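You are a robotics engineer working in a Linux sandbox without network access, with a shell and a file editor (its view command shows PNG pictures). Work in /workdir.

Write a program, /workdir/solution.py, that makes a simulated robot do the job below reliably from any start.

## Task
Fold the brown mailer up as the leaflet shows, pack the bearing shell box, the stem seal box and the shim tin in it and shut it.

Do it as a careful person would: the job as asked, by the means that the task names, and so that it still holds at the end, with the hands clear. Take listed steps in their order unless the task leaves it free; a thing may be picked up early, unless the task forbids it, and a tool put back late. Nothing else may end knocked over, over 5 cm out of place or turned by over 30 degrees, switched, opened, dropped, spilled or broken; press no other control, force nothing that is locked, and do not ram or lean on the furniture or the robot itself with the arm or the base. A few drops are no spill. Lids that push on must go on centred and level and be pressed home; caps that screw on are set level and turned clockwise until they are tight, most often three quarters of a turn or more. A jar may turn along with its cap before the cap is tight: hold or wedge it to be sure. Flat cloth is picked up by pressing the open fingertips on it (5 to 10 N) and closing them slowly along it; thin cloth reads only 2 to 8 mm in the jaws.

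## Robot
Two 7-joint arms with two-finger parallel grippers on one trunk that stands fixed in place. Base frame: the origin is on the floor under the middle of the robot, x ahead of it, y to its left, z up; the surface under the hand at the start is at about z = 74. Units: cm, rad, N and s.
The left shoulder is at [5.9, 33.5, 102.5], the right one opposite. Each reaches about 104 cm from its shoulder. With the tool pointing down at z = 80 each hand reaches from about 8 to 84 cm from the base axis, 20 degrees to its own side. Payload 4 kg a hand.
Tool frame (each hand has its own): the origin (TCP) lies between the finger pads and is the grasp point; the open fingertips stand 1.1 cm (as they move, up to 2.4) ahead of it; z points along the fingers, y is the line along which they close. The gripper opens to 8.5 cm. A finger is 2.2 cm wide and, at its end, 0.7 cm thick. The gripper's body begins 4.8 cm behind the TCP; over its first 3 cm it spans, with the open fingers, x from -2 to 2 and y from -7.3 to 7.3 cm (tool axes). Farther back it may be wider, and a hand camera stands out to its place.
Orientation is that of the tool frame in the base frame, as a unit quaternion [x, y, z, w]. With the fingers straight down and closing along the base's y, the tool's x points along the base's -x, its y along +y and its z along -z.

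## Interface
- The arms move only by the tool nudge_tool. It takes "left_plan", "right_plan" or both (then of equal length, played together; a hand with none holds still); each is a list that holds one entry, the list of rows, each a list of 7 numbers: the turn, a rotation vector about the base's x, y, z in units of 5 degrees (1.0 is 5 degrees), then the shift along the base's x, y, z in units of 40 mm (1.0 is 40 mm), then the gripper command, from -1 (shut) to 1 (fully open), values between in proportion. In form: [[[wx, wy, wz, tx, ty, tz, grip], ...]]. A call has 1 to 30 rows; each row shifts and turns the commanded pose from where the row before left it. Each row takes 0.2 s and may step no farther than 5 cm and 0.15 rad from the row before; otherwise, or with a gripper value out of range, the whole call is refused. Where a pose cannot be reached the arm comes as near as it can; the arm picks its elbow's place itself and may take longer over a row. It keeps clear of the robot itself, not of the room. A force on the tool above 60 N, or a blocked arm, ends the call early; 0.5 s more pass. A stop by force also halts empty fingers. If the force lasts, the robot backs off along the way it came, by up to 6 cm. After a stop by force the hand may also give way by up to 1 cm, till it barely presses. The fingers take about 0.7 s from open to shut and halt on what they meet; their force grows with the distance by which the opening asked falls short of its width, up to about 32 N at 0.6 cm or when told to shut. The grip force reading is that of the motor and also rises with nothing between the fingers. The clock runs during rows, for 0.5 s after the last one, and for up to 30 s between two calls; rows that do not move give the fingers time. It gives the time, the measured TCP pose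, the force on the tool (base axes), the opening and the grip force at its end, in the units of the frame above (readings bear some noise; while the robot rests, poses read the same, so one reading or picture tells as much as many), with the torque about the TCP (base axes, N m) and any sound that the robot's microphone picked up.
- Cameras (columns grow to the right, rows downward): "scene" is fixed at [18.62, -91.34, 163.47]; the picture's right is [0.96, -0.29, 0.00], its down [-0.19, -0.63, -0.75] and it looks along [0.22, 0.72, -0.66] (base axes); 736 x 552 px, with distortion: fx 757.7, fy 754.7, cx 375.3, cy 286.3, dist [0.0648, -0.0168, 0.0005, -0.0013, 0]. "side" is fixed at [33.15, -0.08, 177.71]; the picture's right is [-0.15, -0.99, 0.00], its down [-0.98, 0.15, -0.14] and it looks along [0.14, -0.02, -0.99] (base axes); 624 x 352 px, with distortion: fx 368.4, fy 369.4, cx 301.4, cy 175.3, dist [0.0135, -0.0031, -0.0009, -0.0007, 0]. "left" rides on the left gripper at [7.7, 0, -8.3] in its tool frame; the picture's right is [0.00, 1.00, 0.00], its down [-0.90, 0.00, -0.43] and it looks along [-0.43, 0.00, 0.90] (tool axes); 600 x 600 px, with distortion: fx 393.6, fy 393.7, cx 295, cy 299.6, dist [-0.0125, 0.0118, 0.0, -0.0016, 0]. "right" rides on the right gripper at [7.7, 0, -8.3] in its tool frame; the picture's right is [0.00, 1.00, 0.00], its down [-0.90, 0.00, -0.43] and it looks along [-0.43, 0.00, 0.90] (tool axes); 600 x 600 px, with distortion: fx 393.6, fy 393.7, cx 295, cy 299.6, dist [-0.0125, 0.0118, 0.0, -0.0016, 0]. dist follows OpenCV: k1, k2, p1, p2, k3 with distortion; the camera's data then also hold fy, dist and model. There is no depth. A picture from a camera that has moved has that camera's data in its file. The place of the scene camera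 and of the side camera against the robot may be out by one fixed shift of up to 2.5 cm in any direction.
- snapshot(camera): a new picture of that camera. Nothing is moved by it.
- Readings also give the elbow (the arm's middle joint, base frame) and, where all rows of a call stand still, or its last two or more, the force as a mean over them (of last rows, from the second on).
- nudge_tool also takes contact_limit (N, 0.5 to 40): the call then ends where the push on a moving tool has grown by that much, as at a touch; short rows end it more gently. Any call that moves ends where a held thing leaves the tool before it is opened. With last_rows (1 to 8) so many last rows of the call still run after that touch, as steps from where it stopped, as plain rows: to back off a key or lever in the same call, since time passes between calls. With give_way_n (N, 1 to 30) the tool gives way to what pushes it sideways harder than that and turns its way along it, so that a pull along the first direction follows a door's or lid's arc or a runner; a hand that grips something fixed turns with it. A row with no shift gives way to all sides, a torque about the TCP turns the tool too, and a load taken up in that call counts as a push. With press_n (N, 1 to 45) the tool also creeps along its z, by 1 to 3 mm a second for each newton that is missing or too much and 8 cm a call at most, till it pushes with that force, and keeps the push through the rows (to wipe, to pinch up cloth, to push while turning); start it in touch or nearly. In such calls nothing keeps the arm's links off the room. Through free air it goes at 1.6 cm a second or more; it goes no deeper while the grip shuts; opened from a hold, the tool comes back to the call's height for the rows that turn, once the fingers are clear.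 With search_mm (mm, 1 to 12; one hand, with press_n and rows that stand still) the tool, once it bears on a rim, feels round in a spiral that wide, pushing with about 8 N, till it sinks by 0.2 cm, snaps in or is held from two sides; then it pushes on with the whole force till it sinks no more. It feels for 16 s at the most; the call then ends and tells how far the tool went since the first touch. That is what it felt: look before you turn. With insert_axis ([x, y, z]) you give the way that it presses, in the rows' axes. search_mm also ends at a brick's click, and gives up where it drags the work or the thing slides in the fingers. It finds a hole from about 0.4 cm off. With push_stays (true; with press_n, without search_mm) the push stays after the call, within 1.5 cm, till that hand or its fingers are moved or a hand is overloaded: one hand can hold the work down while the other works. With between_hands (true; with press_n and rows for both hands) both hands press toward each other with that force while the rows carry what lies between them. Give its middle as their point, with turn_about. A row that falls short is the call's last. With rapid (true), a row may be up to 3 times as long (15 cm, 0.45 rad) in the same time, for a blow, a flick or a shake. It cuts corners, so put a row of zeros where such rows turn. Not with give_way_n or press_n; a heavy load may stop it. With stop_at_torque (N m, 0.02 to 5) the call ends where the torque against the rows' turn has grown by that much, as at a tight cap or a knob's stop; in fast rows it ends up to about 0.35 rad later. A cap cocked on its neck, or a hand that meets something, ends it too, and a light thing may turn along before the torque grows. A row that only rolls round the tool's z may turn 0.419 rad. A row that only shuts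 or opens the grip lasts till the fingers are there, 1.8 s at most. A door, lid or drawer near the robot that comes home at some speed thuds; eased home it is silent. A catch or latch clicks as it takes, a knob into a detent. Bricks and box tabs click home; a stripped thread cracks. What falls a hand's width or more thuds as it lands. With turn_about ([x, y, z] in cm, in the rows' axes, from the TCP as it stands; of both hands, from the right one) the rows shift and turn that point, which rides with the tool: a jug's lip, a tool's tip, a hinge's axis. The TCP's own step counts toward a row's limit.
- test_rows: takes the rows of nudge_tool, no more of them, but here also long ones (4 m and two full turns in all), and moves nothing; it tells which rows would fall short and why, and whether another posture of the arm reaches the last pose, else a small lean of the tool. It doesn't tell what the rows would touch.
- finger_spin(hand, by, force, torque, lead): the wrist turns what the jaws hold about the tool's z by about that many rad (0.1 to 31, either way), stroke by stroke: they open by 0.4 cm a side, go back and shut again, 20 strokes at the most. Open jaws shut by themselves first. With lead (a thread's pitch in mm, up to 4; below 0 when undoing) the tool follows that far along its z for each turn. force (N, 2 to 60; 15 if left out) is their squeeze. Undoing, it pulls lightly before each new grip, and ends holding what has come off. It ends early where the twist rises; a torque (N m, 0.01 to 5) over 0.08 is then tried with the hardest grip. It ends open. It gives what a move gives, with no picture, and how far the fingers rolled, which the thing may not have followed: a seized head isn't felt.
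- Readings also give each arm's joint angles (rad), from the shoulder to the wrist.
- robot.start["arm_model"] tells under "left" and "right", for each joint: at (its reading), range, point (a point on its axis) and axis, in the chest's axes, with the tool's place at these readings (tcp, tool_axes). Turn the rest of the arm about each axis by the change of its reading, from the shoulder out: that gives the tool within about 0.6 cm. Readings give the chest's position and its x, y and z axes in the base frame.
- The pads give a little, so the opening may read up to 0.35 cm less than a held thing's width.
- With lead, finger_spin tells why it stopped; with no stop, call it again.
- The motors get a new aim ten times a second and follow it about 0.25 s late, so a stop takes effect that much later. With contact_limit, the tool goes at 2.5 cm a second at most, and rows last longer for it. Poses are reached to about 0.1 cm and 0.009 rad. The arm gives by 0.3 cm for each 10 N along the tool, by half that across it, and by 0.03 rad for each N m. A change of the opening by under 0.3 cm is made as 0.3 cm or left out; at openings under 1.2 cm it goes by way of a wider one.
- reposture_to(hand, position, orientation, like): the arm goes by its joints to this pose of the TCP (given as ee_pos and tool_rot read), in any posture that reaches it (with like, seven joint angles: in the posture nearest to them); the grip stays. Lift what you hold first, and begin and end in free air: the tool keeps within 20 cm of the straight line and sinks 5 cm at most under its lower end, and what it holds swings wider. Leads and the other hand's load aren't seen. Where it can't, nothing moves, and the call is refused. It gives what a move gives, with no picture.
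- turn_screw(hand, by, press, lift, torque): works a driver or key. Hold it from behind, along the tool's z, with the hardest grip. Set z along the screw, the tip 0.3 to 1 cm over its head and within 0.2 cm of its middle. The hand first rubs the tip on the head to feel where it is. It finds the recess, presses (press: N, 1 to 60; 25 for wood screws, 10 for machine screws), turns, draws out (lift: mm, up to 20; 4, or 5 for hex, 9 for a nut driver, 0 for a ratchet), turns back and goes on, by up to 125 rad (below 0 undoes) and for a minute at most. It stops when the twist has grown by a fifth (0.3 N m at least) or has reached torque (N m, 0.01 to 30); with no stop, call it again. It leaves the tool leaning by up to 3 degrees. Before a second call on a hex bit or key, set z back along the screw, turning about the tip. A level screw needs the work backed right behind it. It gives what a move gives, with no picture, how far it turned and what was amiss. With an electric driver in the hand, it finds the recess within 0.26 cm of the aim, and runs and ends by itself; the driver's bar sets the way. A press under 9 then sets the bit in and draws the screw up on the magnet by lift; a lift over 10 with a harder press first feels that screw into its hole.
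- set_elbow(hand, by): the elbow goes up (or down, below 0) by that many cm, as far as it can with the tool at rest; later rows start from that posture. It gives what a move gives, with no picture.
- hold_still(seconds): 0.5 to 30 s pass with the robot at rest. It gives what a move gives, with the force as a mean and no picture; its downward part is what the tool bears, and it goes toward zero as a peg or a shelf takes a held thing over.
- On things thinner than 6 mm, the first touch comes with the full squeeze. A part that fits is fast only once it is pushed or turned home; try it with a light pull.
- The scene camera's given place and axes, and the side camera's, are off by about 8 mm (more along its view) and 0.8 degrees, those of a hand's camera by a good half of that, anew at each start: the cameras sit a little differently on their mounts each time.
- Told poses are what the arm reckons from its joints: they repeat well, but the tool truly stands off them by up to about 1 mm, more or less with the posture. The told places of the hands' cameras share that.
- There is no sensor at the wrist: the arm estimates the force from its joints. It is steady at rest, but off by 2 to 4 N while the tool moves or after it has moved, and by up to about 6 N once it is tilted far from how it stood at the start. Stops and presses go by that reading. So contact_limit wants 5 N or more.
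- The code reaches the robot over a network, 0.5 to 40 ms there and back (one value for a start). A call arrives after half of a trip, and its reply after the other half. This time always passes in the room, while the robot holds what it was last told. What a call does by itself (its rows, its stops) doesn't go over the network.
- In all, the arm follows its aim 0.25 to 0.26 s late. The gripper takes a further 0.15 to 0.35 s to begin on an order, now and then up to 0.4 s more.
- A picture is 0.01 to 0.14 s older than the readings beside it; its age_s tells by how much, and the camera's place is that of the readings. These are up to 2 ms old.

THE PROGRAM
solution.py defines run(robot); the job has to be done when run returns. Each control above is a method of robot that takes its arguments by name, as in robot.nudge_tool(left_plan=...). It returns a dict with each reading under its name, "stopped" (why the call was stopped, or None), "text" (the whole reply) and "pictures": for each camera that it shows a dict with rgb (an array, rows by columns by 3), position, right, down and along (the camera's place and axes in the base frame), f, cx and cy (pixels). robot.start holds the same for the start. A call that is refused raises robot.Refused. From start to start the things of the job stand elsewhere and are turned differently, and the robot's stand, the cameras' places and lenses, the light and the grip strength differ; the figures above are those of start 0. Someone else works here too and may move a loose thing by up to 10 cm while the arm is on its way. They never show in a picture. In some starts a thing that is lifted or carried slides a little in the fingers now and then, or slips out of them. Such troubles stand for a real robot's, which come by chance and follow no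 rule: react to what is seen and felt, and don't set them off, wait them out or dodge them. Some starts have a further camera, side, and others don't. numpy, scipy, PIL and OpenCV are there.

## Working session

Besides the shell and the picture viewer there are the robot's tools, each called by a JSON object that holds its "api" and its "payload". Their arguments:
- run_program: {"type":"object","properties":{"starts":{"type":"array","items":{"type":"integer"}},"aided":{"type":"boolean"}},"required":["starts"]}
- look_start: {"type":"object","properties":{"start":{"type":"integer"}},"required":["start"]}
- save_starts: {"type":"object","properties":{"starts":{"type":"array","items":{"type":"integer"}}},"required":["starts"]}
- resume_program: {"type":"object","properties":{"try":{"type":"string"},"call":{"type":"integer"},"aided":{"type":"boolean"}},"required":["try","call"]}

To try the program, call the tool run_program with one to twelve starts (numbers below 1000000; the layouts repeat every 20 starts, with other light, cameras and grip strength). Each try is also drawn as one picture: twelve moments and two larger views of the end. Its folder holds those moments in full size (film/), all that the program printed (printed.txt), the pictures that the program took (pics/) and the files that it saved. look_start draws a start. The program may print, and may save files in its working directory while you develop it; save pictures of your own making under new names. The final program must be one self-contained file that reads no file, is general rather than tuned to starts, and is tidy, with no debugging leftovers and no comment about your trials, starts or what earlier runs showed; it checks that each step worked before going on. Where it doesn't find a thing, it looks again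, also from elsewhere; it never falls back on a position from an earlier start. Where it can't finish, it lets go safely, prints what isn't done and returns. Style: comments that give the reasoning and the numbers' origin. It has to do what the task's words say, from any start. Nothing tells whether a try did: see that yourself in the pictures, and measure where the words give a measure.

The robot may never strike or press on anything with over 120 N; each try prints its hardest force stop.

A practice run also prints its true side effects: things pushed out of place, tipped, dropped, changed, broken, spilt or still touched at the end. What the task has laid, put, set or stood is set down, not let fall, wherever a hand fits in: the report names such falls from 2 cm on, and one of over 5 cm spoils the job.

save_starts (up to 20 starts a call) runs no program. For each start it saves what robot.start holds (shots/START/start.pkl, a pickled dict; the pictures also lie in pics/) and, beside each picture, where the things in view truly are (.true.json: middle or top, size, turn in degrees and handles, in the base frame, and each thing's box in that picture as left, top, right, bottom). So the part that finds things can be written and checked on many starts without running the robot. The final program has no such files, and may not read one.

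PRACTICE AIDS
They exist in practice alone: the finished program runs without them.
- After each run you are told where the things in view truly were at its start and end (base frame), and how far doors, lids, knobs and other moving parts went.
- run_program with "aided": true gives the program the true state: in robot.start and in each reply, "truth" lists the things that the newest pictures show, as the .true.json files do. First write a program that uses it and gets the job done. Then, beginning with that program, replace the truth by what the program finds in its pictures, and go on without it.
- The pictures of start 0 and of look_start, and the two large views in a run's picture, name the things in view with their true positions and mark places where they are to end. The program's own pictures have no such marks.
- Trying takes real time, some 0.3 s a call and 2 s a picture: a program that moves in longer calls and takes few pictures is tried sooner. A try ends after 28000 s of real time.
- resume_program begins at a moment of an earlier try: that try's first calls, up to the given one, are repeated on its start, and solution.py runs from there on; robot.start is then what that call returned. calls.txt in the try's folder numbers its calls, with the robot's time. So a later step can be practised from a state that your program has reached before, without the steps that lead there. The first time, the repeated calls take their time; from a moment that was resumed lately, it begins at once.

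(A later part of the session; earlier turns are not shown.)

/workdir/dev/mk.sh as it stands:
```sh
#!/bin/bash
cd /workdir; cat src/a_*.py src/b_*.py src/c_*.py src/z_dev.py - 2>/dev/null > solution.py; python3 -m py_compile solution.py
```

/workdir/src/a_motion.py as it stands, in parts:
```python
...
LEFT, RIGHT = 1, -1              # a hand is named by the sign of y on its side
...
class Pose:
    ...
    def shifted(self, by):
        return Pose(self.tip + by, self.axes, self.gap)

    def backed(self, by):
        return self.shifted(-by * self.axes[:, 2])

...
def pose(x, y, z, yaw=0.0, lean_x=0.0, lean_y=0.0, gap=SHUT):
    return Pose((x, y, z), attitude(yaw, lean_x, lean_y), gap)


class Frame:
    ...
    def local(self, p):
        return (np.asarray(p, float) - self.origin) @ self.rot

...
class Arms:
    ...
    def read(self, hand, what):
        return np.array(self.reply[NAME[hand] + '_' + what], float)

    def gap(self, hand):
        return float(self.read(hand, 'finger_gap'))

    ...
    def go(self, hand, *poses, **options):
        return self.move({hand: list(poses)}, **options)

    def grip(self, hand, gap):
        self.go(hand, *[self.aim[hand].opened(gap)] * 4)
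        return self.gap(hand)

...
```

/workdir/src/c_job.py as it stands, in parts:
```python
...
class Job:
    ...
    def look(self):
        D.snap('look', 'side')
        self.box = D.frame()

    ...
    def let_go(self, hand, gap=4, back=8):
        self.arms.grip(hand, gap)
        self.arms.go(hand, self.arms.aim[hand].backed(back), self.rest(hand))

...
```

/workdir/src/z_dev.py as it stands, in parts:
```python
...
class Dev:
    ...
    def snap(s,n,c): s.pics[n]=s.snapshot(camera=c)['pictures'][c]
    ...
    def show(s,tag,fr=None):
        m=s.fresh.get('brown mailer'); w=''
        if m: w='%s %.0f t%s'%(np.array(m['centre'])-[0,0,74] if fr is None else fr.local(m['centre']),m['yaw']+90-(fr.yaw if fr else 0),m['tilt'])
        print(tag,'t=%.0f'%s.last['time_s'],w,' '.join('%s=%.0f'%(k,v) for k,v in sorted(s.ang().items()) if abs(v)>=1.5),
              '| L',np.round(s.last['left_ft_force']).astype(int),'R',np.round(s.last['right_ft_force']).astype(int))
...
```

{"api": "resume_program", "payload": {"try": "031_start8", "call": 95, "aided": true}}

```text
start 8: the program ran to its end; ended at 256 s after 23 calls; force stops 0; side effects: mailer front is still touched; mailer left inner is still touched; picture: runs/032_start8/film.png
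truly, at the start (base frame, cm): brown mailer middle [49.3, 3.4, 74.1], turned -88.0 degrees; bearing shell box middle [43.7, -29.4, 74.8], turned -174.0 degrees; brown mailer inside top [49.7, 3.4, 74.3], turned -88.0 degrees; stem seal box middle [58.2, 35.8, 74.8], turned 175.0 degrees; shim tin middle [72.9, -16.8, 74.8], turned -79.0 degrees; brown mailer right inner wall middle [50.0, -17.9, 74.2], turned to 0.0 degrees (shut 90.0, open 0.0); brown mailer right wall top middle [49.8, -14.2, 74.2], turned to 0.0 degrees (shut 90.0, open 0.0); brown mailer right outer wall middle [49.7, -10.4, 74.1], turned to -0.0 degrees (shut 90.0, open 0.0); brown mailer right front ear middle [40.2, -9.7, 74.2], turned to -0.0 degrees (shut 90.0, open 0.0); brown mailer left inner wall middle [48.6, 24.7, 74.1], turned to 0.0 degrees (shut 90.0, open 0.0); brown mailer left wall top middle [48.7, 21.0, 74.1], turned to 0.0 degrees (shut 90.0, open 0.0); brown mailer left outer wall middle [48.8, 17.2, 74.1], turned to -0.0 degrees (shut 90.0, open 0.0); brown mailer right back ear middle [59.2, -9.1, 74.1], turned to 0.0 degrees (shut 90.0, open 0.0); brown mailer left back ear middle [58.3, 16.4, 74.1], turned to 0.0 degrees (shut 90.0, open 0.0); brown mailer left front ear middle [39.4, 15.8, 74.1], turned to -0.0 degrees (shut 90.0, open 0.0); brown mailer left lid wing middle [68.0, 15.8, 74.1], turned to 0.0 degrees (shut 90.0, open 0.0)
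truly, at the end (base frame, cm): brown mailer middle [46.4, 1.5, 74.2], turned -96.0 degrees; bearing shell box middle [43.7, -29.4, 74.8], turned -174.0 degrees; brown mailer inside top [46.8, 1.4, 74.3], turned -96.0 degrees; stem seal box middle [58.2, 35.8, 74.8], turned 175.0 degrees; shim tin middle [72.9, -16.8, 74.8], turned -79.0 degrees; brown mailer left front ear middle [44.1, 11.8, 77.5], turned to 89.5 degrees (shut 90.0, open 0.0); brown mailer left wall top middle [47.5, 11.6, 81.2], turned to 57.0 degrees (shut 90.0, open 0.0); brown mailer left inner wall middle [47.4, 10.3, 78.2], turned to 106.2 degrees (shut 90.0, open 0.0); brown mailer left outer wall middle [47.6, 11.8, 77.6], turned to 89.2 degrees (shut 90.0, open 0.0); brown mailer right front ear middle [41.8, -8.3, 77.5], turned to 85.1 degrees (shut 90.0, open 0.0); brown mailer front wall middle [40.2, 2.2, 77.6], turned to 88.9 degrees (shut 90.0, open 0.0); brown mailer right back ear middle [49.1, -9.1, 77.8], turned to 85.3 degrees (shut 90.0, open 0.0); brown mailer right outer wall middle [44.8, -12.2, 74.5], turned to 6.1 degrees (shut 90.0, open 0.0); brown mailer left lid wing middle [55.5, 12.3, 87.0], turned to 0.0 degrees (shut 90.0, open 0.0); brown mailer back wall middle [53.0, 0.7, 77.6], turned to 82.4 degrees (shut 90.0, open 0.0); brown mailer right wall top middle [44.4, -15.9, 74.9], turned to 0.5 degrees (shut 90.0, open 0.0)
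truly, parts that move: brown mailer right inner wall turns from 90 (shut) to 0 (open) degrees: 0 at the start, 0 to 0.3 on the way, 0.3 at the end; brown mailer right wall top turns from 90 (shut) to 0 (open) degrees: 0 at the start, 0 to 0.5 on the way, 0.5 at the end; brown mailer right outer wall turns from 90 (shut) to 0 (open) degrees: -0 at the start, -0 to 18.2 on the way, 6.1 at the end; brown mailer right front ear turns from 90 (shut) to 0 (open) degrees: -0 at the start, -0 to 85.5 on the way, 85.1 at the end; brown mailer left inner wall turns from 90 (shut) to 0 (open) degrees: 0 at the start, 0 to 119.3 on the way, 106.2 at the end; brown mailer left wall top turns from 90 (shut) to 0 (open) degrees: 0 at the start, 0 to 71.6 on the way, 57 at the end; brown mailer left outer wall turns from 90 (shut) to 0 (open) degrees: -0 at the start, -0 to 90.4 on the way, 89.2 at the end; brown mailer right back ear turns from 90 (shut) to 0 (open) degrees: 0 at the start, 0 to 85.6 on the way, 85.3 at the end
start t=242 [0.  0.  0.2] -0 t0 B=82 F=89 lbe=90 lfe=90 li=119 lo=90 lt=61 rbe=85 rfe=85 ro=6 | L [0 0 0] R [0 0 2]
[-1.98 10.07  3.37] 0.95
down t=243 [0.  0.  0.2] -0 t0 B=82 F=89 lbe=90 lfe=90 li=119 lo=90 lt=61 rbe=85 rfe=85 ro=6 | L [0 0 2] R [1 0 2]
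down t=244 [0.  0.  0.2] -0 t0 B=82 F=89 lbe=90 lfe=90 li=119 lo=90 lt=61 rbe=85 rfe=85 ro=6 | L [-2  1  8] R [ 2 -1  1]
down t=245 [0.  0.  0.2] -0 t0 B=82 F=89 lbe=90 lfe=90 li=119 lo=90 lt=61 rbe=85 rfe=85 ro=6 | L [-3  3 17] R [ 2 -1  1]
down t=246 [0.  0.  0.2] -0 t0 B=82 F=89 lbe=90 lfe=90 li=118 lo=90 lt=61 rbe=85 rfe=85 ro=6 | L [-5  5 26] R [ 2 -1  1]
gap 0.95 4 t=248 [0.1  0.01 0.2 ] -0 t0 B=82 F=89 lbe=90 lfe=90 li=119 lo=90 lt=60 rbe=85 rfe=85 ro=6 | L [ 0 -2  0] R [1 0 0]
gap 0.99 3 t=250 [0.1  0.01 0.2 ] -0 t0 B=82 F=89 lbe=90 lfe=90 li=119 lo=90 lt=60 rbe=85 rfe=85 ro=6 | L [ 0  0 -1] R [ 1 -1  0]
gap 1.50 1 t=252 [0.1  0.01 0.2 ] -0 t0 B=82 F=89 lbe=90 lfe=90 li=114 lo=90 lt=59 rbe=85 rfe=85 ro=6 | L [ 0 -1 -1] R [2 2 0]
gap 1.80 1 t=253 [0.1  0.01 0.2 ] -0 t0 B=82 F=89 lbe=90 lfe=90 li=112 lo=90 lt=59 rbe=85 rfe=85 ro=6 | L [ 0 -1 -1] R [1 2 0]
gap 2.24 0 t=254 [0.1  0.01 0.2 ] -0 t0 B=82 F=89 lbe=90 lfe=90 li=110 lo=90 lt=58 rbe=85 rfe=85 ro=6 | L [ 0 -2  0] R [2 1 0]
gap 3.09 1 t=256 [0.1  0.01 0.2 ] -0 t0 B=82 F=89 lbe=89 lfe=90 li=106 lo=89 lt=57 rbe=85 rfe=85 ro=6 | L [ 0 -1 -1] R [2 1 0]
```

```bash
cd /workdir; dev/mk.sh <<'E'
def test(j):
    j.look(); arms,box=j.arms,j.box; D.show('start',box)
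    p=arms.aim[LEFT]; print(box.local(p.tip),p.gap)
    arms.grip(RIGHT,3); D.snap('a','side'); D.show('free',box)
    e=lambda z: box(pose(0,10,z,90,0,15,3),RIGHT)
    arms.go(RIGHT,arms.aim[RIGHT].backed(7),e(10))
    for z in (7,6.6,6.3,6,5.7):
        arms.go(RIGHT,e(z),step=.5); D.snap('a','side'); D.show('z%.1f'%z,box)
    for g in (1.5,1.1,.8,0):
        arms.go(LEFT,box(pose(-2,10.6-max(g,1.1)/2,3.4,0,-5,0,g))); arms.grip(LEFT,g); D.snap('a','side'); D.show('gap %.2f %.0f'%(arms.gap(LEFT),arms.read(LEFT,'finger_force')),box)
    arms.go(LEFT,arms.aim[LEFT].shifted(-.6*Z),step=.2); D.snap('a','side'); D.show('down',box)
    j.let_go(LEFT); j.let_go(RIGHT); j.look(); D.show('end',box)
E
```

```text
(no output)
```

{"api": "resume_program", "payload": {"try": "031_start8", "call": 93, "aided": true}}

```text
start 8: the program ran to its end; ended at 271 s after 33 calls; force stops 0; side effects: none; picture: runs/033_start8/film.png
truly, at the start (base frame, cm): brown mailer middle [49.3, 3.4, 74.1], turned -88.0 degrees; bearing shell box middle [43.7, -29.4, 74.8], turned -174.0 degrees; brown mailer inside top [49.7, 3.4, 74.3], turned -88.0 degrees; stem seal box middle [58.2, 35.8, 74.8], turned 175.0 degrees; shim tin middle [72.9, -16.8, 74.8], turned -79.0 degrees; brown mailer right inner wall middle [50.0, -17.9, 74.2], turned to 0.0 degrees (shut 90.0, open 0.0); brown mailer right wall top middle [49.8, -14.2, 74.2], turned to 0.0 degrees (shut 90.0, open 0.0); brown mailer right outer wall middle [49.7, -10.4, 74.1], turned to -0.0 degrees (shut 90.0, open 0.0); brown mailer right front ear middle [40.2, -9.7, 74.2], turned to -0.0 degrees (shut 90.0, open 0.0); brown mailer left inner wall middle [48.6, 24.7, 74.1], turned to 0.0 degrees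 (shut 90.0, open 0.0); brown mailer left wall top middle [48.7, 21.0, 74.1], turned to 0.0 degrees (shut 90.0, open 0.0); brown mailer left outer wall middle [48.8, 17.2, 74.1], turned to -0.0 degrees (shut 90.0, open 0.0); brown mailer right back ear middle [59.2, -9.1, 74.1], turned to 0.0 degrees (shut 90.0, open 0.0); brown mailer left back ear middle [58.3, 16.4, 74.1], turned to 0.0 degrees (shut 90.0, open 0.0); brown mailer left front ear middle [39.4, 15.8, 74.1], turned to -0.0 degrees (shut 90.0, open 0.0); brown mailer left lid wing middle [68.0, 15.8, 74.1], turned to 0.0 degrees (shut 90.0, open 0.0)
truly, at the end (base frame, cm): brown mailer middle [46.4, 1.7, 74.1], turned -96.0 degrees; bearing shell box middle [43.7, -29.4, 74.8], turned -174.0 degrees; brown mailer inside top [46.7, 1.6, 74.3], turned -96.0 degrees; stem seal box middle [58.2, 35.8, 74.8], turned 175.0 degrees; shim tin middle [72.9, -16.8, 74.8], turned -79.0 degrees; brown mailer right lid wing middle [52.9, -10.9, 87.0], turned to 1.2 degrees (shut 90.0, open 0.0); brown mailer left lid wing middle [55.4, 12.6, 87.0], turned to 0.0 degrees (shut 90.0, open 0.0); brown mailer left inner wall middle [47.6, 13.2, 81.5], turned to 69.6 degrees (shut 90.0, open 0.0); brown mailer left wall top middle [47.9, 16.3, 79.9], turned to 36.5 degrees (shut 90.0, open 0.0); brown mailer tuck flap middle [55.4, 0.7, 95.9], turned to -0.0 degrees (shut 90.0, open 0.0); brown mailer right inner wall middle [44.1, -19.5, 75.3], turned to 0.2 degrees (shut 90.0, open 0.0); brown mailer left front ear middle [43.5, 12.1, 77.8], turned to 87.9 degrees (shut 90.0, open 0.0); brown mailer left outer wall middle [47.7, 14.1, 76.8], turned to 51.1 degrees (shut 90.0, open 0.0); brown mailer right front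 ear middle [41.4, -8.1, 77.8], turned to 85.5 degrees (shut 90.0, open 0.0); brown mailer right wall top middle [44.5, -15.8, 74.9], turned to 0.5 degrees (shut 90.0, open 0.0); brown mailer right back ear middle [49.1, -8.9, 77.8], turned to 85.3 degrees (shut 90.0, open 0.0)
truly, parts that move: brown mailer right inner wall turns from 90 (shut) to 0 (open) degrees: 0 at the start, 0 to 0.3 on the way, 0.2 at the end; brown mailer right wall top turns from 90 (shut) to 0 (open) degrees: 0 at the start, 0 to 0.5 on the way, 0.5 at the end; brown mailer right outer wall turns from 90 (shut) to 0 (open) degrees: -0 at the start, -0 to 18.2 on the way, 5.5 at the end; brown mailer right front ear turns from 90 (shut) to 0 (open) degrees: -0 at the start, -0 to 88.3 on the way, 85.5 at the end; brown mailer left inner wall turns from 90 (shut) to 0 (open) degrees: 0 at the start, 0 to 117 on the way, 69.6 at the end; brown mailer left wall top turns from 90 (shut) to 0 (open) degrees: 0 at the start, 0 to 71.6 on the way, 36.5 at the end; brown mailer left outer wall turns from 90 (shut) to 0 (open) degrees: -0 at the start, -0 to 90.4 on the way, 51.1 at the end; brown mailer right back ear turns from 90 (shut) to 0 (open) degrees: 0 at the start, 0 to 87.6 on the way, 85.3 at the end
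start t=239 [0.  0.  0.2] 0 t0 B=81 F=89 lbe=89 lfe=90 li=102 lo=89 lt=60 rbe=85 rfe=85 ro=6 | L [-1 -1  2] R [ 1  2 -1]
[-1.92  9.61  3.32] 2.31
free t=241 [-0.02  0.2   0.1 ] -1 t0 B=81 F=82 lbe=89 lfe=90 li=100 lo=89 lt=60 rbe=85 rfe=85 ro=6 | L [0 2 1] R [1 0 0]
z7.0 t=244 [-0.02  0.2   0.1 ] 0 t0 F=82 lbe=89 lfe=90 li=100 lo=89 lt=60 rbe=85 rfe=85 ro=6 | L [-1  2  1] R [1 0 2]
z6.6 t=245 [-0.02  0.2   0.1 ] 0 t0 F=82 lbe=89 lfe=90 li=100 lo=89 lt=60 rbe=85 rfe=85 ro=6 | L [-1  2  1] R [1 0 1]
z6.3 t=246 [-0.02  0.2   0.1 ] 0 t0 F=82 lbe=89 lfe=90 li=100 lo=89 lt=60 rbe=85 rfe=85 ro=6 | L [-1  1  1] R [0 0 1]
z6.0 t=246 [-0.02  0.2   0.1 ] 0 t0 F=82 lbe=89 lfe=90 li=100 lo=89 lt=60 rbe=85 rfe=85 ro=6 | L [-1  1  1] R [0 0 5]
z5.7 t=247 [-0.02  0.2   0.2 ] 0 t0 F=85 lbe=89 lfe=90 li=100 lo=89 lt=60 rbe=86 rfe=85 ro=6 | L [-1  1  1] R [1 1 5]
  note: stopped in row 1 (left hand): the held thing left the tool; the commanded pose is now the measured one
gap 1.56 2 t=251 [-0.1  -0.01  0.1 ] 0 t0 F=85 lbe=90 lfe=90 li=108 lo=90 lt=62 rbe=87 rfe=88 ro=6 | L [ 0  2 -1] R [1 0 3]
gap 0.95 3 t=254 [-0.01  0.1   0.2 ] 0 t0 F=85 lbe=90 lfe=90 li=117 lo=90 lt=62 rbe=87 rfe=88 ro=6 | L [-1  4 -2] R [1 0 3]
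gap 0.92 3 t=256 [-0.1  -0.01  0.2 ] 0 t0 F=85 lbe=90 lfe=90 li=117 lo=90 lt=63 rbe=88 rfe=88 ro=6 | L [-1  4 -2] R [0 0 3]
gap 0.92 22 t=259 [-0.1  -0.01  0.1 ] 0 t0 F=85 lbe=90 lfe=90 li=117 lo=90 lt=63 rbe=88 rfe=88 ro=6 | L [-1  2 -2] R [0 0 3]
down t=260 [-0.1  -0.01  0.1 ] 0 t0 F=85 lbe=90 lfe=90 li=117 lo=90 lt=63 rbe=88 rfe=88 ro=6 | L [-3  4  8] R [1 0 3]
end t=271 [-0.02  0.2   0.1 ] 0 t0 b=83 lfe=88 li=70 lo=51 lt=36 rbe=85 rfe=86 | L [-2  0  1] R [ 0  2 -1]
```

```bash
cd /workdir && ls && cat src/a_motion.py
```

```text
__pycache__
dev
pics
runs
shots
solution.py
src
start0
import re

import cv2
import numpy as np
from scipy.spatial.transform import Rotation

LEFT, RIGHT = 1, -1              # a hand is named by the sign of y on its side
NAME = {LEFT: 'left', RIGHT: 'right'}
TABLE = 74.0
TIP = 2.41                       # the shut fingertips stand this far ahead of the TCP
SHUT, OPEN = 0.0, 8.5
X, Y, Z = np.eye(3)


class Failed(Exception):
    """A step could not be done or did not hold."""


def vec(*v):
    return np.array(v, float)


def sin(deg):
    return np.sin(np.radians(deg))


def cos(deg):
    return np.cos(np.radians(deg))


def turn(axis, deg):
    return Rotation.from_rotvec(np.radians(deg) * np.asarray(axis, float)).as_matrix()


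def leaning(lean_x, lean_y):
    return Rotation.from_rotvec(np.radians([-lean_y, lean_x, 0])).as_matrix()


def attitude(yaw, lean_x=0.0, lean_y=0.0):
    """Tool axes of a hand that points down, is turned by yaw (0: its camera faces the robot)
    and then leans its wrist by so many degrees towards +x and +y."""
    return leaning(lean_x, lean_y) @ turn(Z, yaw) @ np.diag([-1.0, 1.0, -1.0])


def attitude_angles(axes, hand):
    """Inverse of attitude(). The wrist's range is a full turn about 130 degrees inwards."""
    up = -axes[:, 2]
    flat = max(np.hypot(up[0], up[1]), 1e-9)
    lean = np.degrees(np.arctan2(flat, up[2])) * up[:2] / flat
    camera = leaning(*lean).T @ axes[:, 0]
    yaw = np.degrees(np.arctan2(-camera[1], -camera[0]))
    return vec((yaw - 130 * hand + 180) % 360 - 180 + 130 * hand, *lean)


class Pose:
    """Where the shut fingertips are (or would be), the tool's axes and the jaws' opening."""

    def __init__(self, tip, axes, gap=SHUT):
        self.tip, self.axes, self.gap = np.array(tip, float), axes, gap

    def shifted(self, by):
        return Pose(self.tip + by, self.axes, self.gap)

    def backed(self, by):
        return self.shifted(-by * self.axes[:, 2])

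    def opened(self, gap):
        return Pose(self.tip, self.axes, gap)

    def turned(self, point, axis, deg):
        rot = turn(axis, deg)
        return Pose(point + rot @ (self.tip - point), rot @ self.axes, self.gap)

    def mirrored(self, side):
        """Poses are written for the left side; this gives them for the side asked."""
        flip = np.diag([1.0, side, 1.0])
        return Pose(flip @ self.tip, flip @ self.axes @ flip, self.gap)


def pose(x, y, z, yaw=0.0, lean_x=0.0, lean_y=0.0, gap=SHUT):
    return Pose((x, y, z), attitude(yaw, lean_x, lean_y), gap)


class Frame:
    """A place on the table: origin on the table top, turned by yaw about the vertical."""

    def __init__(self, x, y, yaw, z=TABLE):
        self.origin, self.yaw, self.rot = vec(x, y, z), yaw, turn(Z, yaw)

    def point(self, p):
        return self.origin + np.asarray(p, float) @ self.rot.T

    def local(self, p):
        return (np.asarray(p, float) - self.origin) @ self.rot

    def __call__(self, p, side=LEFT):
        p = p.mirrored(side)
        return Pose(self.point(p.tip), self.rot @ p.axes, p.gap)


# Corners of the shut fingertips in tool axes: 2.2 by 1.5 cm at the end, 2.7 thick from 0.6 cm up.
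TIP_CORNERS = np.array([(x, s * y, z) for x in (-1.1, 1.1) for s in (-1, 1) for y, z in ((.75, 0), (1.35, -.6))])


def touching(point, normal, axes):
    """The pose at which the shut fingertips just touch a card whose middle plane passes through point."""
    return Pose(point + normal * (.15 + np.max(-TIP_CORNERS @ axes.T @ normal)), axes)


def shortening(gap):
    """The fingers swing on links, so their tips draw back as they open: 1.3 cm when fully open."""
    return 1.3 * (gap / OPEN) ** 2.5


class Arms:
    """Turns lists of poses into rows for nudge_tool and keeps track of what was commanded."""

    def __init__(self, robot):
        self.robot, self.reply = robot, robot.start
        self.aim = {hand: self.measured(hand) for hand in NAME}

    def read(self, hand, what):
        return np.array(self.reply[NAME[hand] + '_' + what], float)

    def gap(self, hand):
        return float(self.read(hand, 'finger_gap'))

    def measured(self, hand, gap=None):
        axes = Rotation.from_quat(self.read(hand, 'tool_rot')).as_matrix()
        if gap is None:
            gap = min(OPEN, self.gap(hand)) if self.gap(hand) > .6 else SHUT
        return Pose(self.read(hand, 'ee_pos') + TIP * axes[:, 2], axes, gap)

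    def rows(self, plans, step, swing):
        """Cuts the legs between the poses into rows; gives them and the pose that each ends at."""
        rows, ends = {hand: [] for hand in plans}, {hand: [self.aim[hand]] for hand in plans}
        for i in range(max(len(plan) for plan in plans.values())):
            legs = {}
            for hand, plan in plans.items():
                goal = plan[min(i, len(plan) - 1)]
                start, end = (np.r_[p.tip, attitude_angles(p.axes, hand)] for p in (ends[hand][-1], goal))
                legs[hand] = start, end - start, goal.gap
            count = max(max(np.linalg.norm(d[:3]) / step, np.linalg.norm(d[3:]) / swing) for _, d, _ in legs.values())
            count = max(1, int(np.ceil(count - 1e-6)))
            for hand, (start, change, gap) in legs.items():
                for k in range(1, count + 1):
                    old, new = ends[hand][-1], pose(*(start + change * k / count), gap)
                    spin = Rotation.from_matrix(new.axes @ old.axes.T).as_rotvec()
                    shift = new.backed(TIP).tip - old.backed(TIP).tip
                    rows[hand].append(np.r_[np.degrees(spin) / 5, shift / 4, 2 * gap / OPEN - 1].tolist())
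                    ends[hand].append(new)
        return rows, {hand: poses[1:] for hand, poses in ends.items()}

    def move(self, plans, step=3.0, swing=7.0, **options):
        """Takes each hand through its poses, all in step, at most step cm and swing degrees a row
        (0.2 s). Returns whether the move was cut short by a touch."""
        while plans:
            rows, ends = self.rows(plans, step, swing)
            done = min(30, *(len(r) for r in rows.values()))
            self.reply = self.robot.nudge_tool(
                **{NAME[hand] + '_plan': [rows[hand][:done]] for hand in plans}, **options)
            stop, short = self.reply['stopped'], 'out of reach' in self.reply['text']
            for hand in plans:
                self.aim[hand] = ends[hand][done - 1]
                if stop or short or 'press_n' in options:
                    self.aim[hand] = self.measured(hand, self.aim[hand].gap)
            if short:
                raise Failed('a pose was out of reach')
            if stop and 'left the tool' in stop:
                # Also told of jaws that were only shut on themselves; a real hold is checked by its user.
                row = re.search(r'row (\d+)', stop)
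                done = int(row.group(1)) if row else done
            elif stop and 'contact_limit' in options:
                return True
            elif stop:
                raise Failed('a move was stopped: ' + stop)
            plans = {hand: poses[done:] for hand, poses in ends.items() if poses[done:]}
        return False

    def go(self, hand, *poses, **options):
        return self.move({hand: list(poses)}, **options)

    def grip(self, hand, gap):
        self.go(hand, *[self.aim[hand].opened(gap)] * 4)
        return self.gap(hand)

    def press(self, hand, newtons=24):
        """Bears down and keeps doing so while the other hand works."""
        self.go(hand, *[self.aim[hand]] * 4, press_n=newtons, push_stays=True)

    def wait(self, seconds):
        self.reply = self.robot.hold_still(seconds=seconds)
```

```bash
cd /workdir && cat src/c_job.py && cat src/z_dev.py && cat dev/mk.sh
```

```text
# The blank, in its own frame: origin under the floor's middle, x towards the lid, y to the left.
HALF_X, HALF_Y = 6.15, 10.32     # the floor's creases
WALL = 6.92                      # from a floor crease to the wall's top
CARD = .3


class Job:
    def __init__(self, robot):
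        self.robot, self.arms = robot, Arms(robot)
        self.box = None

    def look(self):
        D.snap('look', 'side')
        self.box = D.frame()

    def rest(self, hand):
        return pose(42, self.box.origin[1] + 24 * hand, TABLE + 28, 0, gap=SHUT)

    def clear(self, *hands):
        self.arms.move({hand: [self.rest(hand)] for hand in hands or NAME})

    def front_wall(self):
        arms = self.arms
        # The end of the wall that is nearer to the table's edge is lifted.
        end = 4 * np.sign(self.box.yaw)
        hand = LEFT if self.box.origin[1] < 0 else RIGHT
        holder = -hand
        lean = -20
        axes = attitude(90, lean)
        up, face = -axes[:, 2], vec(cos(lean), 0, -sin(lean))
        hinge = vec(-HALF_X, end * hand, CARD / 2)

        def pushing(angle, inside=0.0):
            along, outward = vec(-cos(angle), 0, sin(angle)), vec(-sin(angle), 0, -cos(angle))
            if angle < 90 + lean:
                return Pose(hinge + WALL * along + .15 * outward - 2 * up + (inside - 1.35) * face, axes)
            return touching(hinge + 5.2 * along, outward, axes)

        hold = pose(4, (end * hand - 2) * hand * holder, CARD, 90, 10)
        arms.go(holder, self.box(hold.backed(12), holder))
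        for _ in range(5):
            need = self.box.point((-HALF_X - WALL, end, 0))[0] - (self.edge - 2.2)
            print('need',need)
            if need < .4:
                break
            arms.go(holder, self.box(hold.backed(.4), holder))
            arms.press(holder, 12)
            arms.go(holder, arms.aim[holder].shifted(-X * min(2 * need, 8)), step=.7, press_n=12)
            arms.go(holder, arms.aim[holder].backed(3))
            self.look()
        box = self.box
        self.clear()
        arms.go(hand, box(pushing(0, -.8).backed(14), hand), box(pushing(0, -.8).backed(3.5), hand))
        arms.go(holder, box(hold.backed(12), holder), box(hold.backed(.4), holder))
        arms.press(holder)
        if arms.go(hand, box(pushing(0, -.8), hand), step=.5, contact_limit=8):
            raise Failed('table in the way')
        arms.go(hand, box(pushing(0, .3), hand), step=.3); D.show('touch',box)
        for aa in ((5,10,15,20),(30,40,50,60),range(70,146,15)):
            arms.go(hand, *[box(pushing(a, .3), hand) for a in aa], step=.8); D.show('%d'%aa[-1],box)
        arms.go(hand, box(pushing(148), hand), step=.8); D.show('148',box)
        arms.wait(5); D.show('held',box)
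        arms.go(hand, *[box(pushing(a), hand) for a in (130, 110, 90, 75)], step=1.5)
        arms.move({h: [arms.aim[h].backed(14)] for h in NAME})
        self.clear(holder)
        self.clear(hand)
        self.look()
        D.show('done',box)

    def back_wall(self):
        arms, box = self.arms, self.box
        hand = LEFT if box.yaw > 0 else RIGHT
        holder = -hand
        hold = pose(-HALF_X - .3, 3, 3.5, 90, -5)
        arms.go(holder, box(hold.backed(12).opened(4), holder), box(hold.opened(4), holder))
        print('gap', arms.grip(holder, SHUT))

        def holding(tilt):
            return box(hold.turned(vec(0, 25, 0), X, -tilt), holder)

        slant = 25
        along, camera = -vec(sin(slant), cos(slant), 0), vec(cos(slant), -sin(slant), 0)
        grasp = Pose((9.8, 11.7, CARD / 2), np.c_[camera, np.cross(along, camera), along])

        def turning(tilt, angle, flex):
            return box(grasp.turned(vec(0, 10, CARD / 2), X, flex).turned(vec(HALF_X, 0, CARD / 2), Y, -angle)
                       .turned(vec(0, -25, 0), X, tilt), hand)

        arms.go(holder, *[holding(t) for t in (5, 10, 15, 20)], step=1, swing=2.5)
        start = turning(20, 0, 0).opened(5)
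        arms.go(hand, start.backed(9).shifted(8 * Z), start.backed(7), start)
        print('gap', arms.grip(hand, SHUT)); D.show('pinched', box)
        path = np.linspace((20, 0, 0), (0, 50, 15), 11)[1:]
        arms.move({hand: [turning(*p) for p in path], holder: [holding(p[0]) for p in path]}, step=1, swing=3)
        D.show('50', box)
        arms.grip(holder, 4)
        arms.go(holder, arms.aim[holder].backed(8), self.rest(holder))
        D.show('free', box)
        flex = lambda a: np.interp(a, (50, 90, 120, 155), (15, 0, -10, -36))
        for aa in ((60,70,80,90,100,110,120),(128,136,143,150,155)):
            arms.go(hand, *[turning(0, a, flex(a)) for a in aa], step=1, swing=4); D.show('%d'%aa[-1], box)
        arms.wait(5); D.snap('b','side'); D.show('held', box)
        arms.go(hand, *[turning(0, a, min(flex(a), -12)) for a in (145, 135, 120, 105, 90, 87)], step=1, swing=4)
        arms.grip(hand, 3)
        arms.go(hand, arms.aim[hand].backed(7), arms.aim[hand].backed(10).shifted(8 * Z), self.rest(hand))
        self.look()
        D.show('done', box)

    def take_front(self, hand, y):
        hold = pose(-HALF_X - .5, y, 3.5, 90, -9, 15)
        arms, box = self.arms, self.box
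        arms.go(hand, box(hold.backed(12).opened(4), hand), box(hold.opened(4), hand))
        print('gap', arms.grip(hand, SHUT))
        return hold

    def let_go(self, hand, gap=4, back=8):
        self.arms.grip(hand, gap)
        self.arms.go(hand, self.arms.aim[hand].backed(back), self.rest(hand))

    def square_up(self):
        arms, box = self.arms, self.box
        goal = Frame(max(45, self.edge + 7), np.clip(box.origin[1], -10, 2), 0)
        hand = LEFT if box.origin[1] < 0 else RIGHT
        hold = self.take_front(hand, 4)
        arms.go(hand, box(hold.shifted(.4 * Z), hand), goal(hold.shifted(.4 * Z), hand), goal(hold, hand), step=1, swing=3)
        self.box = goal
        self.let_go(hand)
        self.look(); D.show('squared', goal)

    def ears(self, hand, last):
        arms, box, holder = self.arms, self.box, -hand
        hold = pose(-.5, 5, CARD, 0, 0, 10)
        arms.go(holder, box(hold.backed(12), holder), box(hold.backed(.5), holder))
        arms.press(holder)
        for end in (1, -1):
            up, inward = vec(end * cos(84), 0, sin(84)), vec(-end * sin(84), 0, cos(84))
            hinge = vec(end * HALF_X, 10, CARD / 2) + 3.2 * up

            def pushing(angle):
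                part = np.clip(angle / 90, 0, 1)
                axes = attitude(0, -15 * part, 55 - 15 * part) if end > 0 else attitude(0, 0, 15)
                along, outward = cos(angle) * Y + sin(angle) * inward, sin(angle) * Y - cos(angle) * inward
                return box(touching(hinge + 4 * along, outward, axes), hand)

            start = pushing(-40 if end > 0 else -25)
            arms.go(hand, start.backed(8).shifted(6 * Z), start.backed(6), start)
            arms.go(hand, *[pushing(a) for a in range(-15, 151, 15)], step=1.2); D.show('150', box)
            arms.wait(4.5)
            arms.go(hand, *[pushing(a) for a in (135, 120, 100, 80, 65)], pushing(65).backed(9), step=1.5)
            if end > 0:
                arms.go(hand, box(pose(-2, 24, 14, 0, 0, 25), hand))
        if last:
            axes = attitude(0, 15, 50)
            up = lambda a: box(touching(vec(HALF_X + 5.3 * cos(a), 8, CARD / 2 + 5.3 * sin(a)), vec(sin(a), 0, -cos(a)), axes), hand)
            arms.go(hand, box(pose(-2, 24, 14, 0, 0, 25), hand), up(55).backed(14), up(55))
            arms.go(hand, up(70), up(80), up(91), step=.6); arms.wait(9); D.show('up', box)
            arms.go(hand, up(65), up(65).backed(14))
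        arms.move({h: [arms.aim[h].backed(12 * (h == holder)), self.rest(h)] for h in NAME})
        self.look(); D.show('ears', box)

    def side_wall(self, hand):
        arms, box, holder = self.arms, self.box, -hand
        hold = self.take_front(holder, 5)
        hold = hold.turned(vec(-HALF_X, 0, CARD / 2), Y, 8)
        tilt, pivot = 19, HALF_Y + .15

        def holding(part):
            return box(hold.turned(vec(0, pivot, 0), X, -tilt * part), holder)

        def pushing(wall, roll, lean=0.0, outer=None):
            """The inner finger touches the inner wall 4 cm from its crease; the outer one is at y = outer."""
            def way(angle):
                return vec(0, cos(angle), sin(angle))
            axes, normal = attitude(0, -5, lean), way(wall + roll - 90)
            point = vec(-1.5, HALF_Y, CARD / 2) + WALL * way(wall) + .69 * way(wall + roll / 2) + 4 * way(wall + roll)
            finger = touching(point, normal, axes) if wall + roll <= 180 else Pose(point + normal * CARD / 2, axes)
            gap = 0 if outer is None else outer - finger.tip[1]
            return box(finger.shifted(gap / 2 * Y).backed(-shortening(gap)).opened(gap), hand)

        arms.go(holder, holding(.5), holding(1), step=1, swing=2.5); D.snap('t','side'); D.show('tilt', box)
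        under = pushing(22, 14, 62)
        arms.go(hand, under.shifted(box.rot @ vec(0, 12 * hand, 8)), under.shifted(box.rot @ vec(0, 9 * hand, 0)), under)
        arms.go(holder, holding(.5), holding(0), step=1, swing=2.5); D.show('down', box)
        arms.go(hand, pushing(45, 24, 46), pushing(65, 32, 28), pushing(80, 42, 10), pushing(85, 58), step=1); D.show('85', box)
        arms.go(hand, *[pushing(85, 58, 0, y) for y in np.linspace(9.3, 12.6, 7)]); D.show('open', box)
        arms.go(hand, pushing(86, 76, 0, 12.5), pushing(86, 94, 0, 12.4), pushing(86, 112, 0, 12.1), step=.4); D.show('112', box)
        arms.go(hand, *[pushing(87, r, 0, y) for r, y in np.linspace((116, 11.9), (132, 11.1), 6)]); D.show('132', box)
        arms.go(hand, *[pushing(88, r, 0, y) for r, y in np.linspace((135, 11.05), (165, 10.8), 9)]); D.show('165', box)
        arms.go(hand, box(pose(-1.5, 10, 3.4, 0, -5, 0, 1.2), hand))
        print(arms.grip(hand, SHUT)); D.show('shut', box); D.snap('shut','scene')
        self.let_go(hand)
        self.let_go(holder)
        self.look(); D.show('done', box)

# ---------------------------------------------------------------- dev aids
import pickle
np.set_printoptions(precision=2,suppress=True,linewidth=200)
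SHORT={'front wall':'F','back wall':'B','lid':'Lid','tuck flap':'T','left front ear':'lfe','right front ear':'rfe','left back ear':'lbe','right back ear':'rbe',
 'left outer wall':'lo','right outer wall':'ro','left wall top':'lt','right wall top':'rt','left inner wall':'li','right inner wall':'ri','left lid wing':'lw','right lid wing':'rw'}
class Dev:
    def __init__(s,robot):
        s.r=robot; s.pics={}; s.th={}; s.fresh={}; s.last=robot.start; s.start=robot.start; s.Refused=robot.Refused; s.keep(robot.start)
    def keep(s,r):
        t=r.get('truth') or []
        if isinstance(t,dict): t=t['things']
        s.fresh={x['name']:x for x in t}; s.th.update(s.fresh); s.last={**s.last,**r}
        for l in r['text'].split('\n'):
            if not l.startswith(('time_s','left_','right_','chest','truth','left joints allow','right joints allow','stops so far','taken')) and 'as much as was asked' not in l and r is not s.start:
                print('  note:',l[:230])
        for h in ('left','right'):
            if r.get(h+'_elbow',[0,0,99])[2]<92: print('  LOW ELBOW',h,r[h+'_elbow'])
        return r
    def __getattr__(s,n):
        f=getattr(s.r,n)
        return lambda **kw: s.keep(f(**kw))
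    def snap(s,n,c): s.pics[n]=s.snapshot(camera=c)['pictures'][c]
    def ang(s):
        a={SHORT[k[13:]]:v['now'] for k,v in s.fresh.items() if 'now' in v}; m=s.fresh.get('brown mailer')
        if m and m['tilt']<2:
            f=Frame(m['centre'][0],m['centre'][1],m['yaw']+90)
            w=[s.where(n) for n in('left lid wing','right lid wing')]
            if 'B' not in a and w[0] is not None and w[1] is not None and abs(a.get('Lid',0))<3:
                p=f.local((w[0]+w[1])/2); a['b']=np.degrees(np.arctan2(p[2]-.15,p[0]-6.15))
        return a
    def frame(s):
        m=s.th['brown mailer']; a=m['yaw']+90
        for n,sg in (('front wall',1),('back wall',1),('left outer wall',0),('right outer wall',0)):
            t=s.fresh.get('brown mailer '+n)
            if t:
                b=np.degrees(np.arctan2(t['axis'][1],t['axis'][0])); b=(b-a+45)%90-45+a; a=(a+b)/2; break
        return Frame(m['centre'][0],m['centre'][1],a)
    def show(s,tag,fr=None):
        m=s.fresh.get('brown mailer'); w=''
        if m: w='%s %.0f t%s'%(np.array(m['centre'])-[0,0,74] if fr is None else fr.local(m['centre']),m['yaw']+90-(fr.yaw if fr else 0),m['tilt'])
        print(tag,'t=%.0f'%s.last['time_s'],w,' '.join('%s=%.0f'%(k,v) for k,v in sorted(s.ang().items()) if abs(v)>=1.5),
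              '| L',np.round(s.last['left_ft_force']).astype(int),'R',np.round(s.last['right_ft_force']).astype(int))
    def where(s,n):
        t=s.fresh.get('brown mailer '+n); return None if t is None else np.array(t['centre'])
    def save(s): pickle.dump(s.pics,open('probe.pkl','wb'))
def run(robot):
    global D
    D=Dev(robot)
    try: test(Job(D))
    except Failed as e: print('FAILED',e); D.show('at fail')
    finally: D.save()
EDGES={(41,2):30.5,(55,-7):42.5,(49,-10):35,(37,2):24.5,(53,-15):39.7,(55,-3):40.5,(56,2):40.2,(47,0):31.2,(49,3):29.8,(38,-15):24.6,(42,-12):30,(45,-22):30.1,(56,7):40.2,(54,0):40.4,(49,6):35.3,(42,-8):24.3}
def edge(j): return EDGES[min(EDGES,key=lambda k:np.hypot(*(j.box.origin[:2]-k)))]
#!/bin/bash
cd /workdir; cat src/a_*.py src/b_*.py src/c_*.py src/z_dev.py - 2>/dev/null > solution.py; python3 -m py_compile solution.py
```

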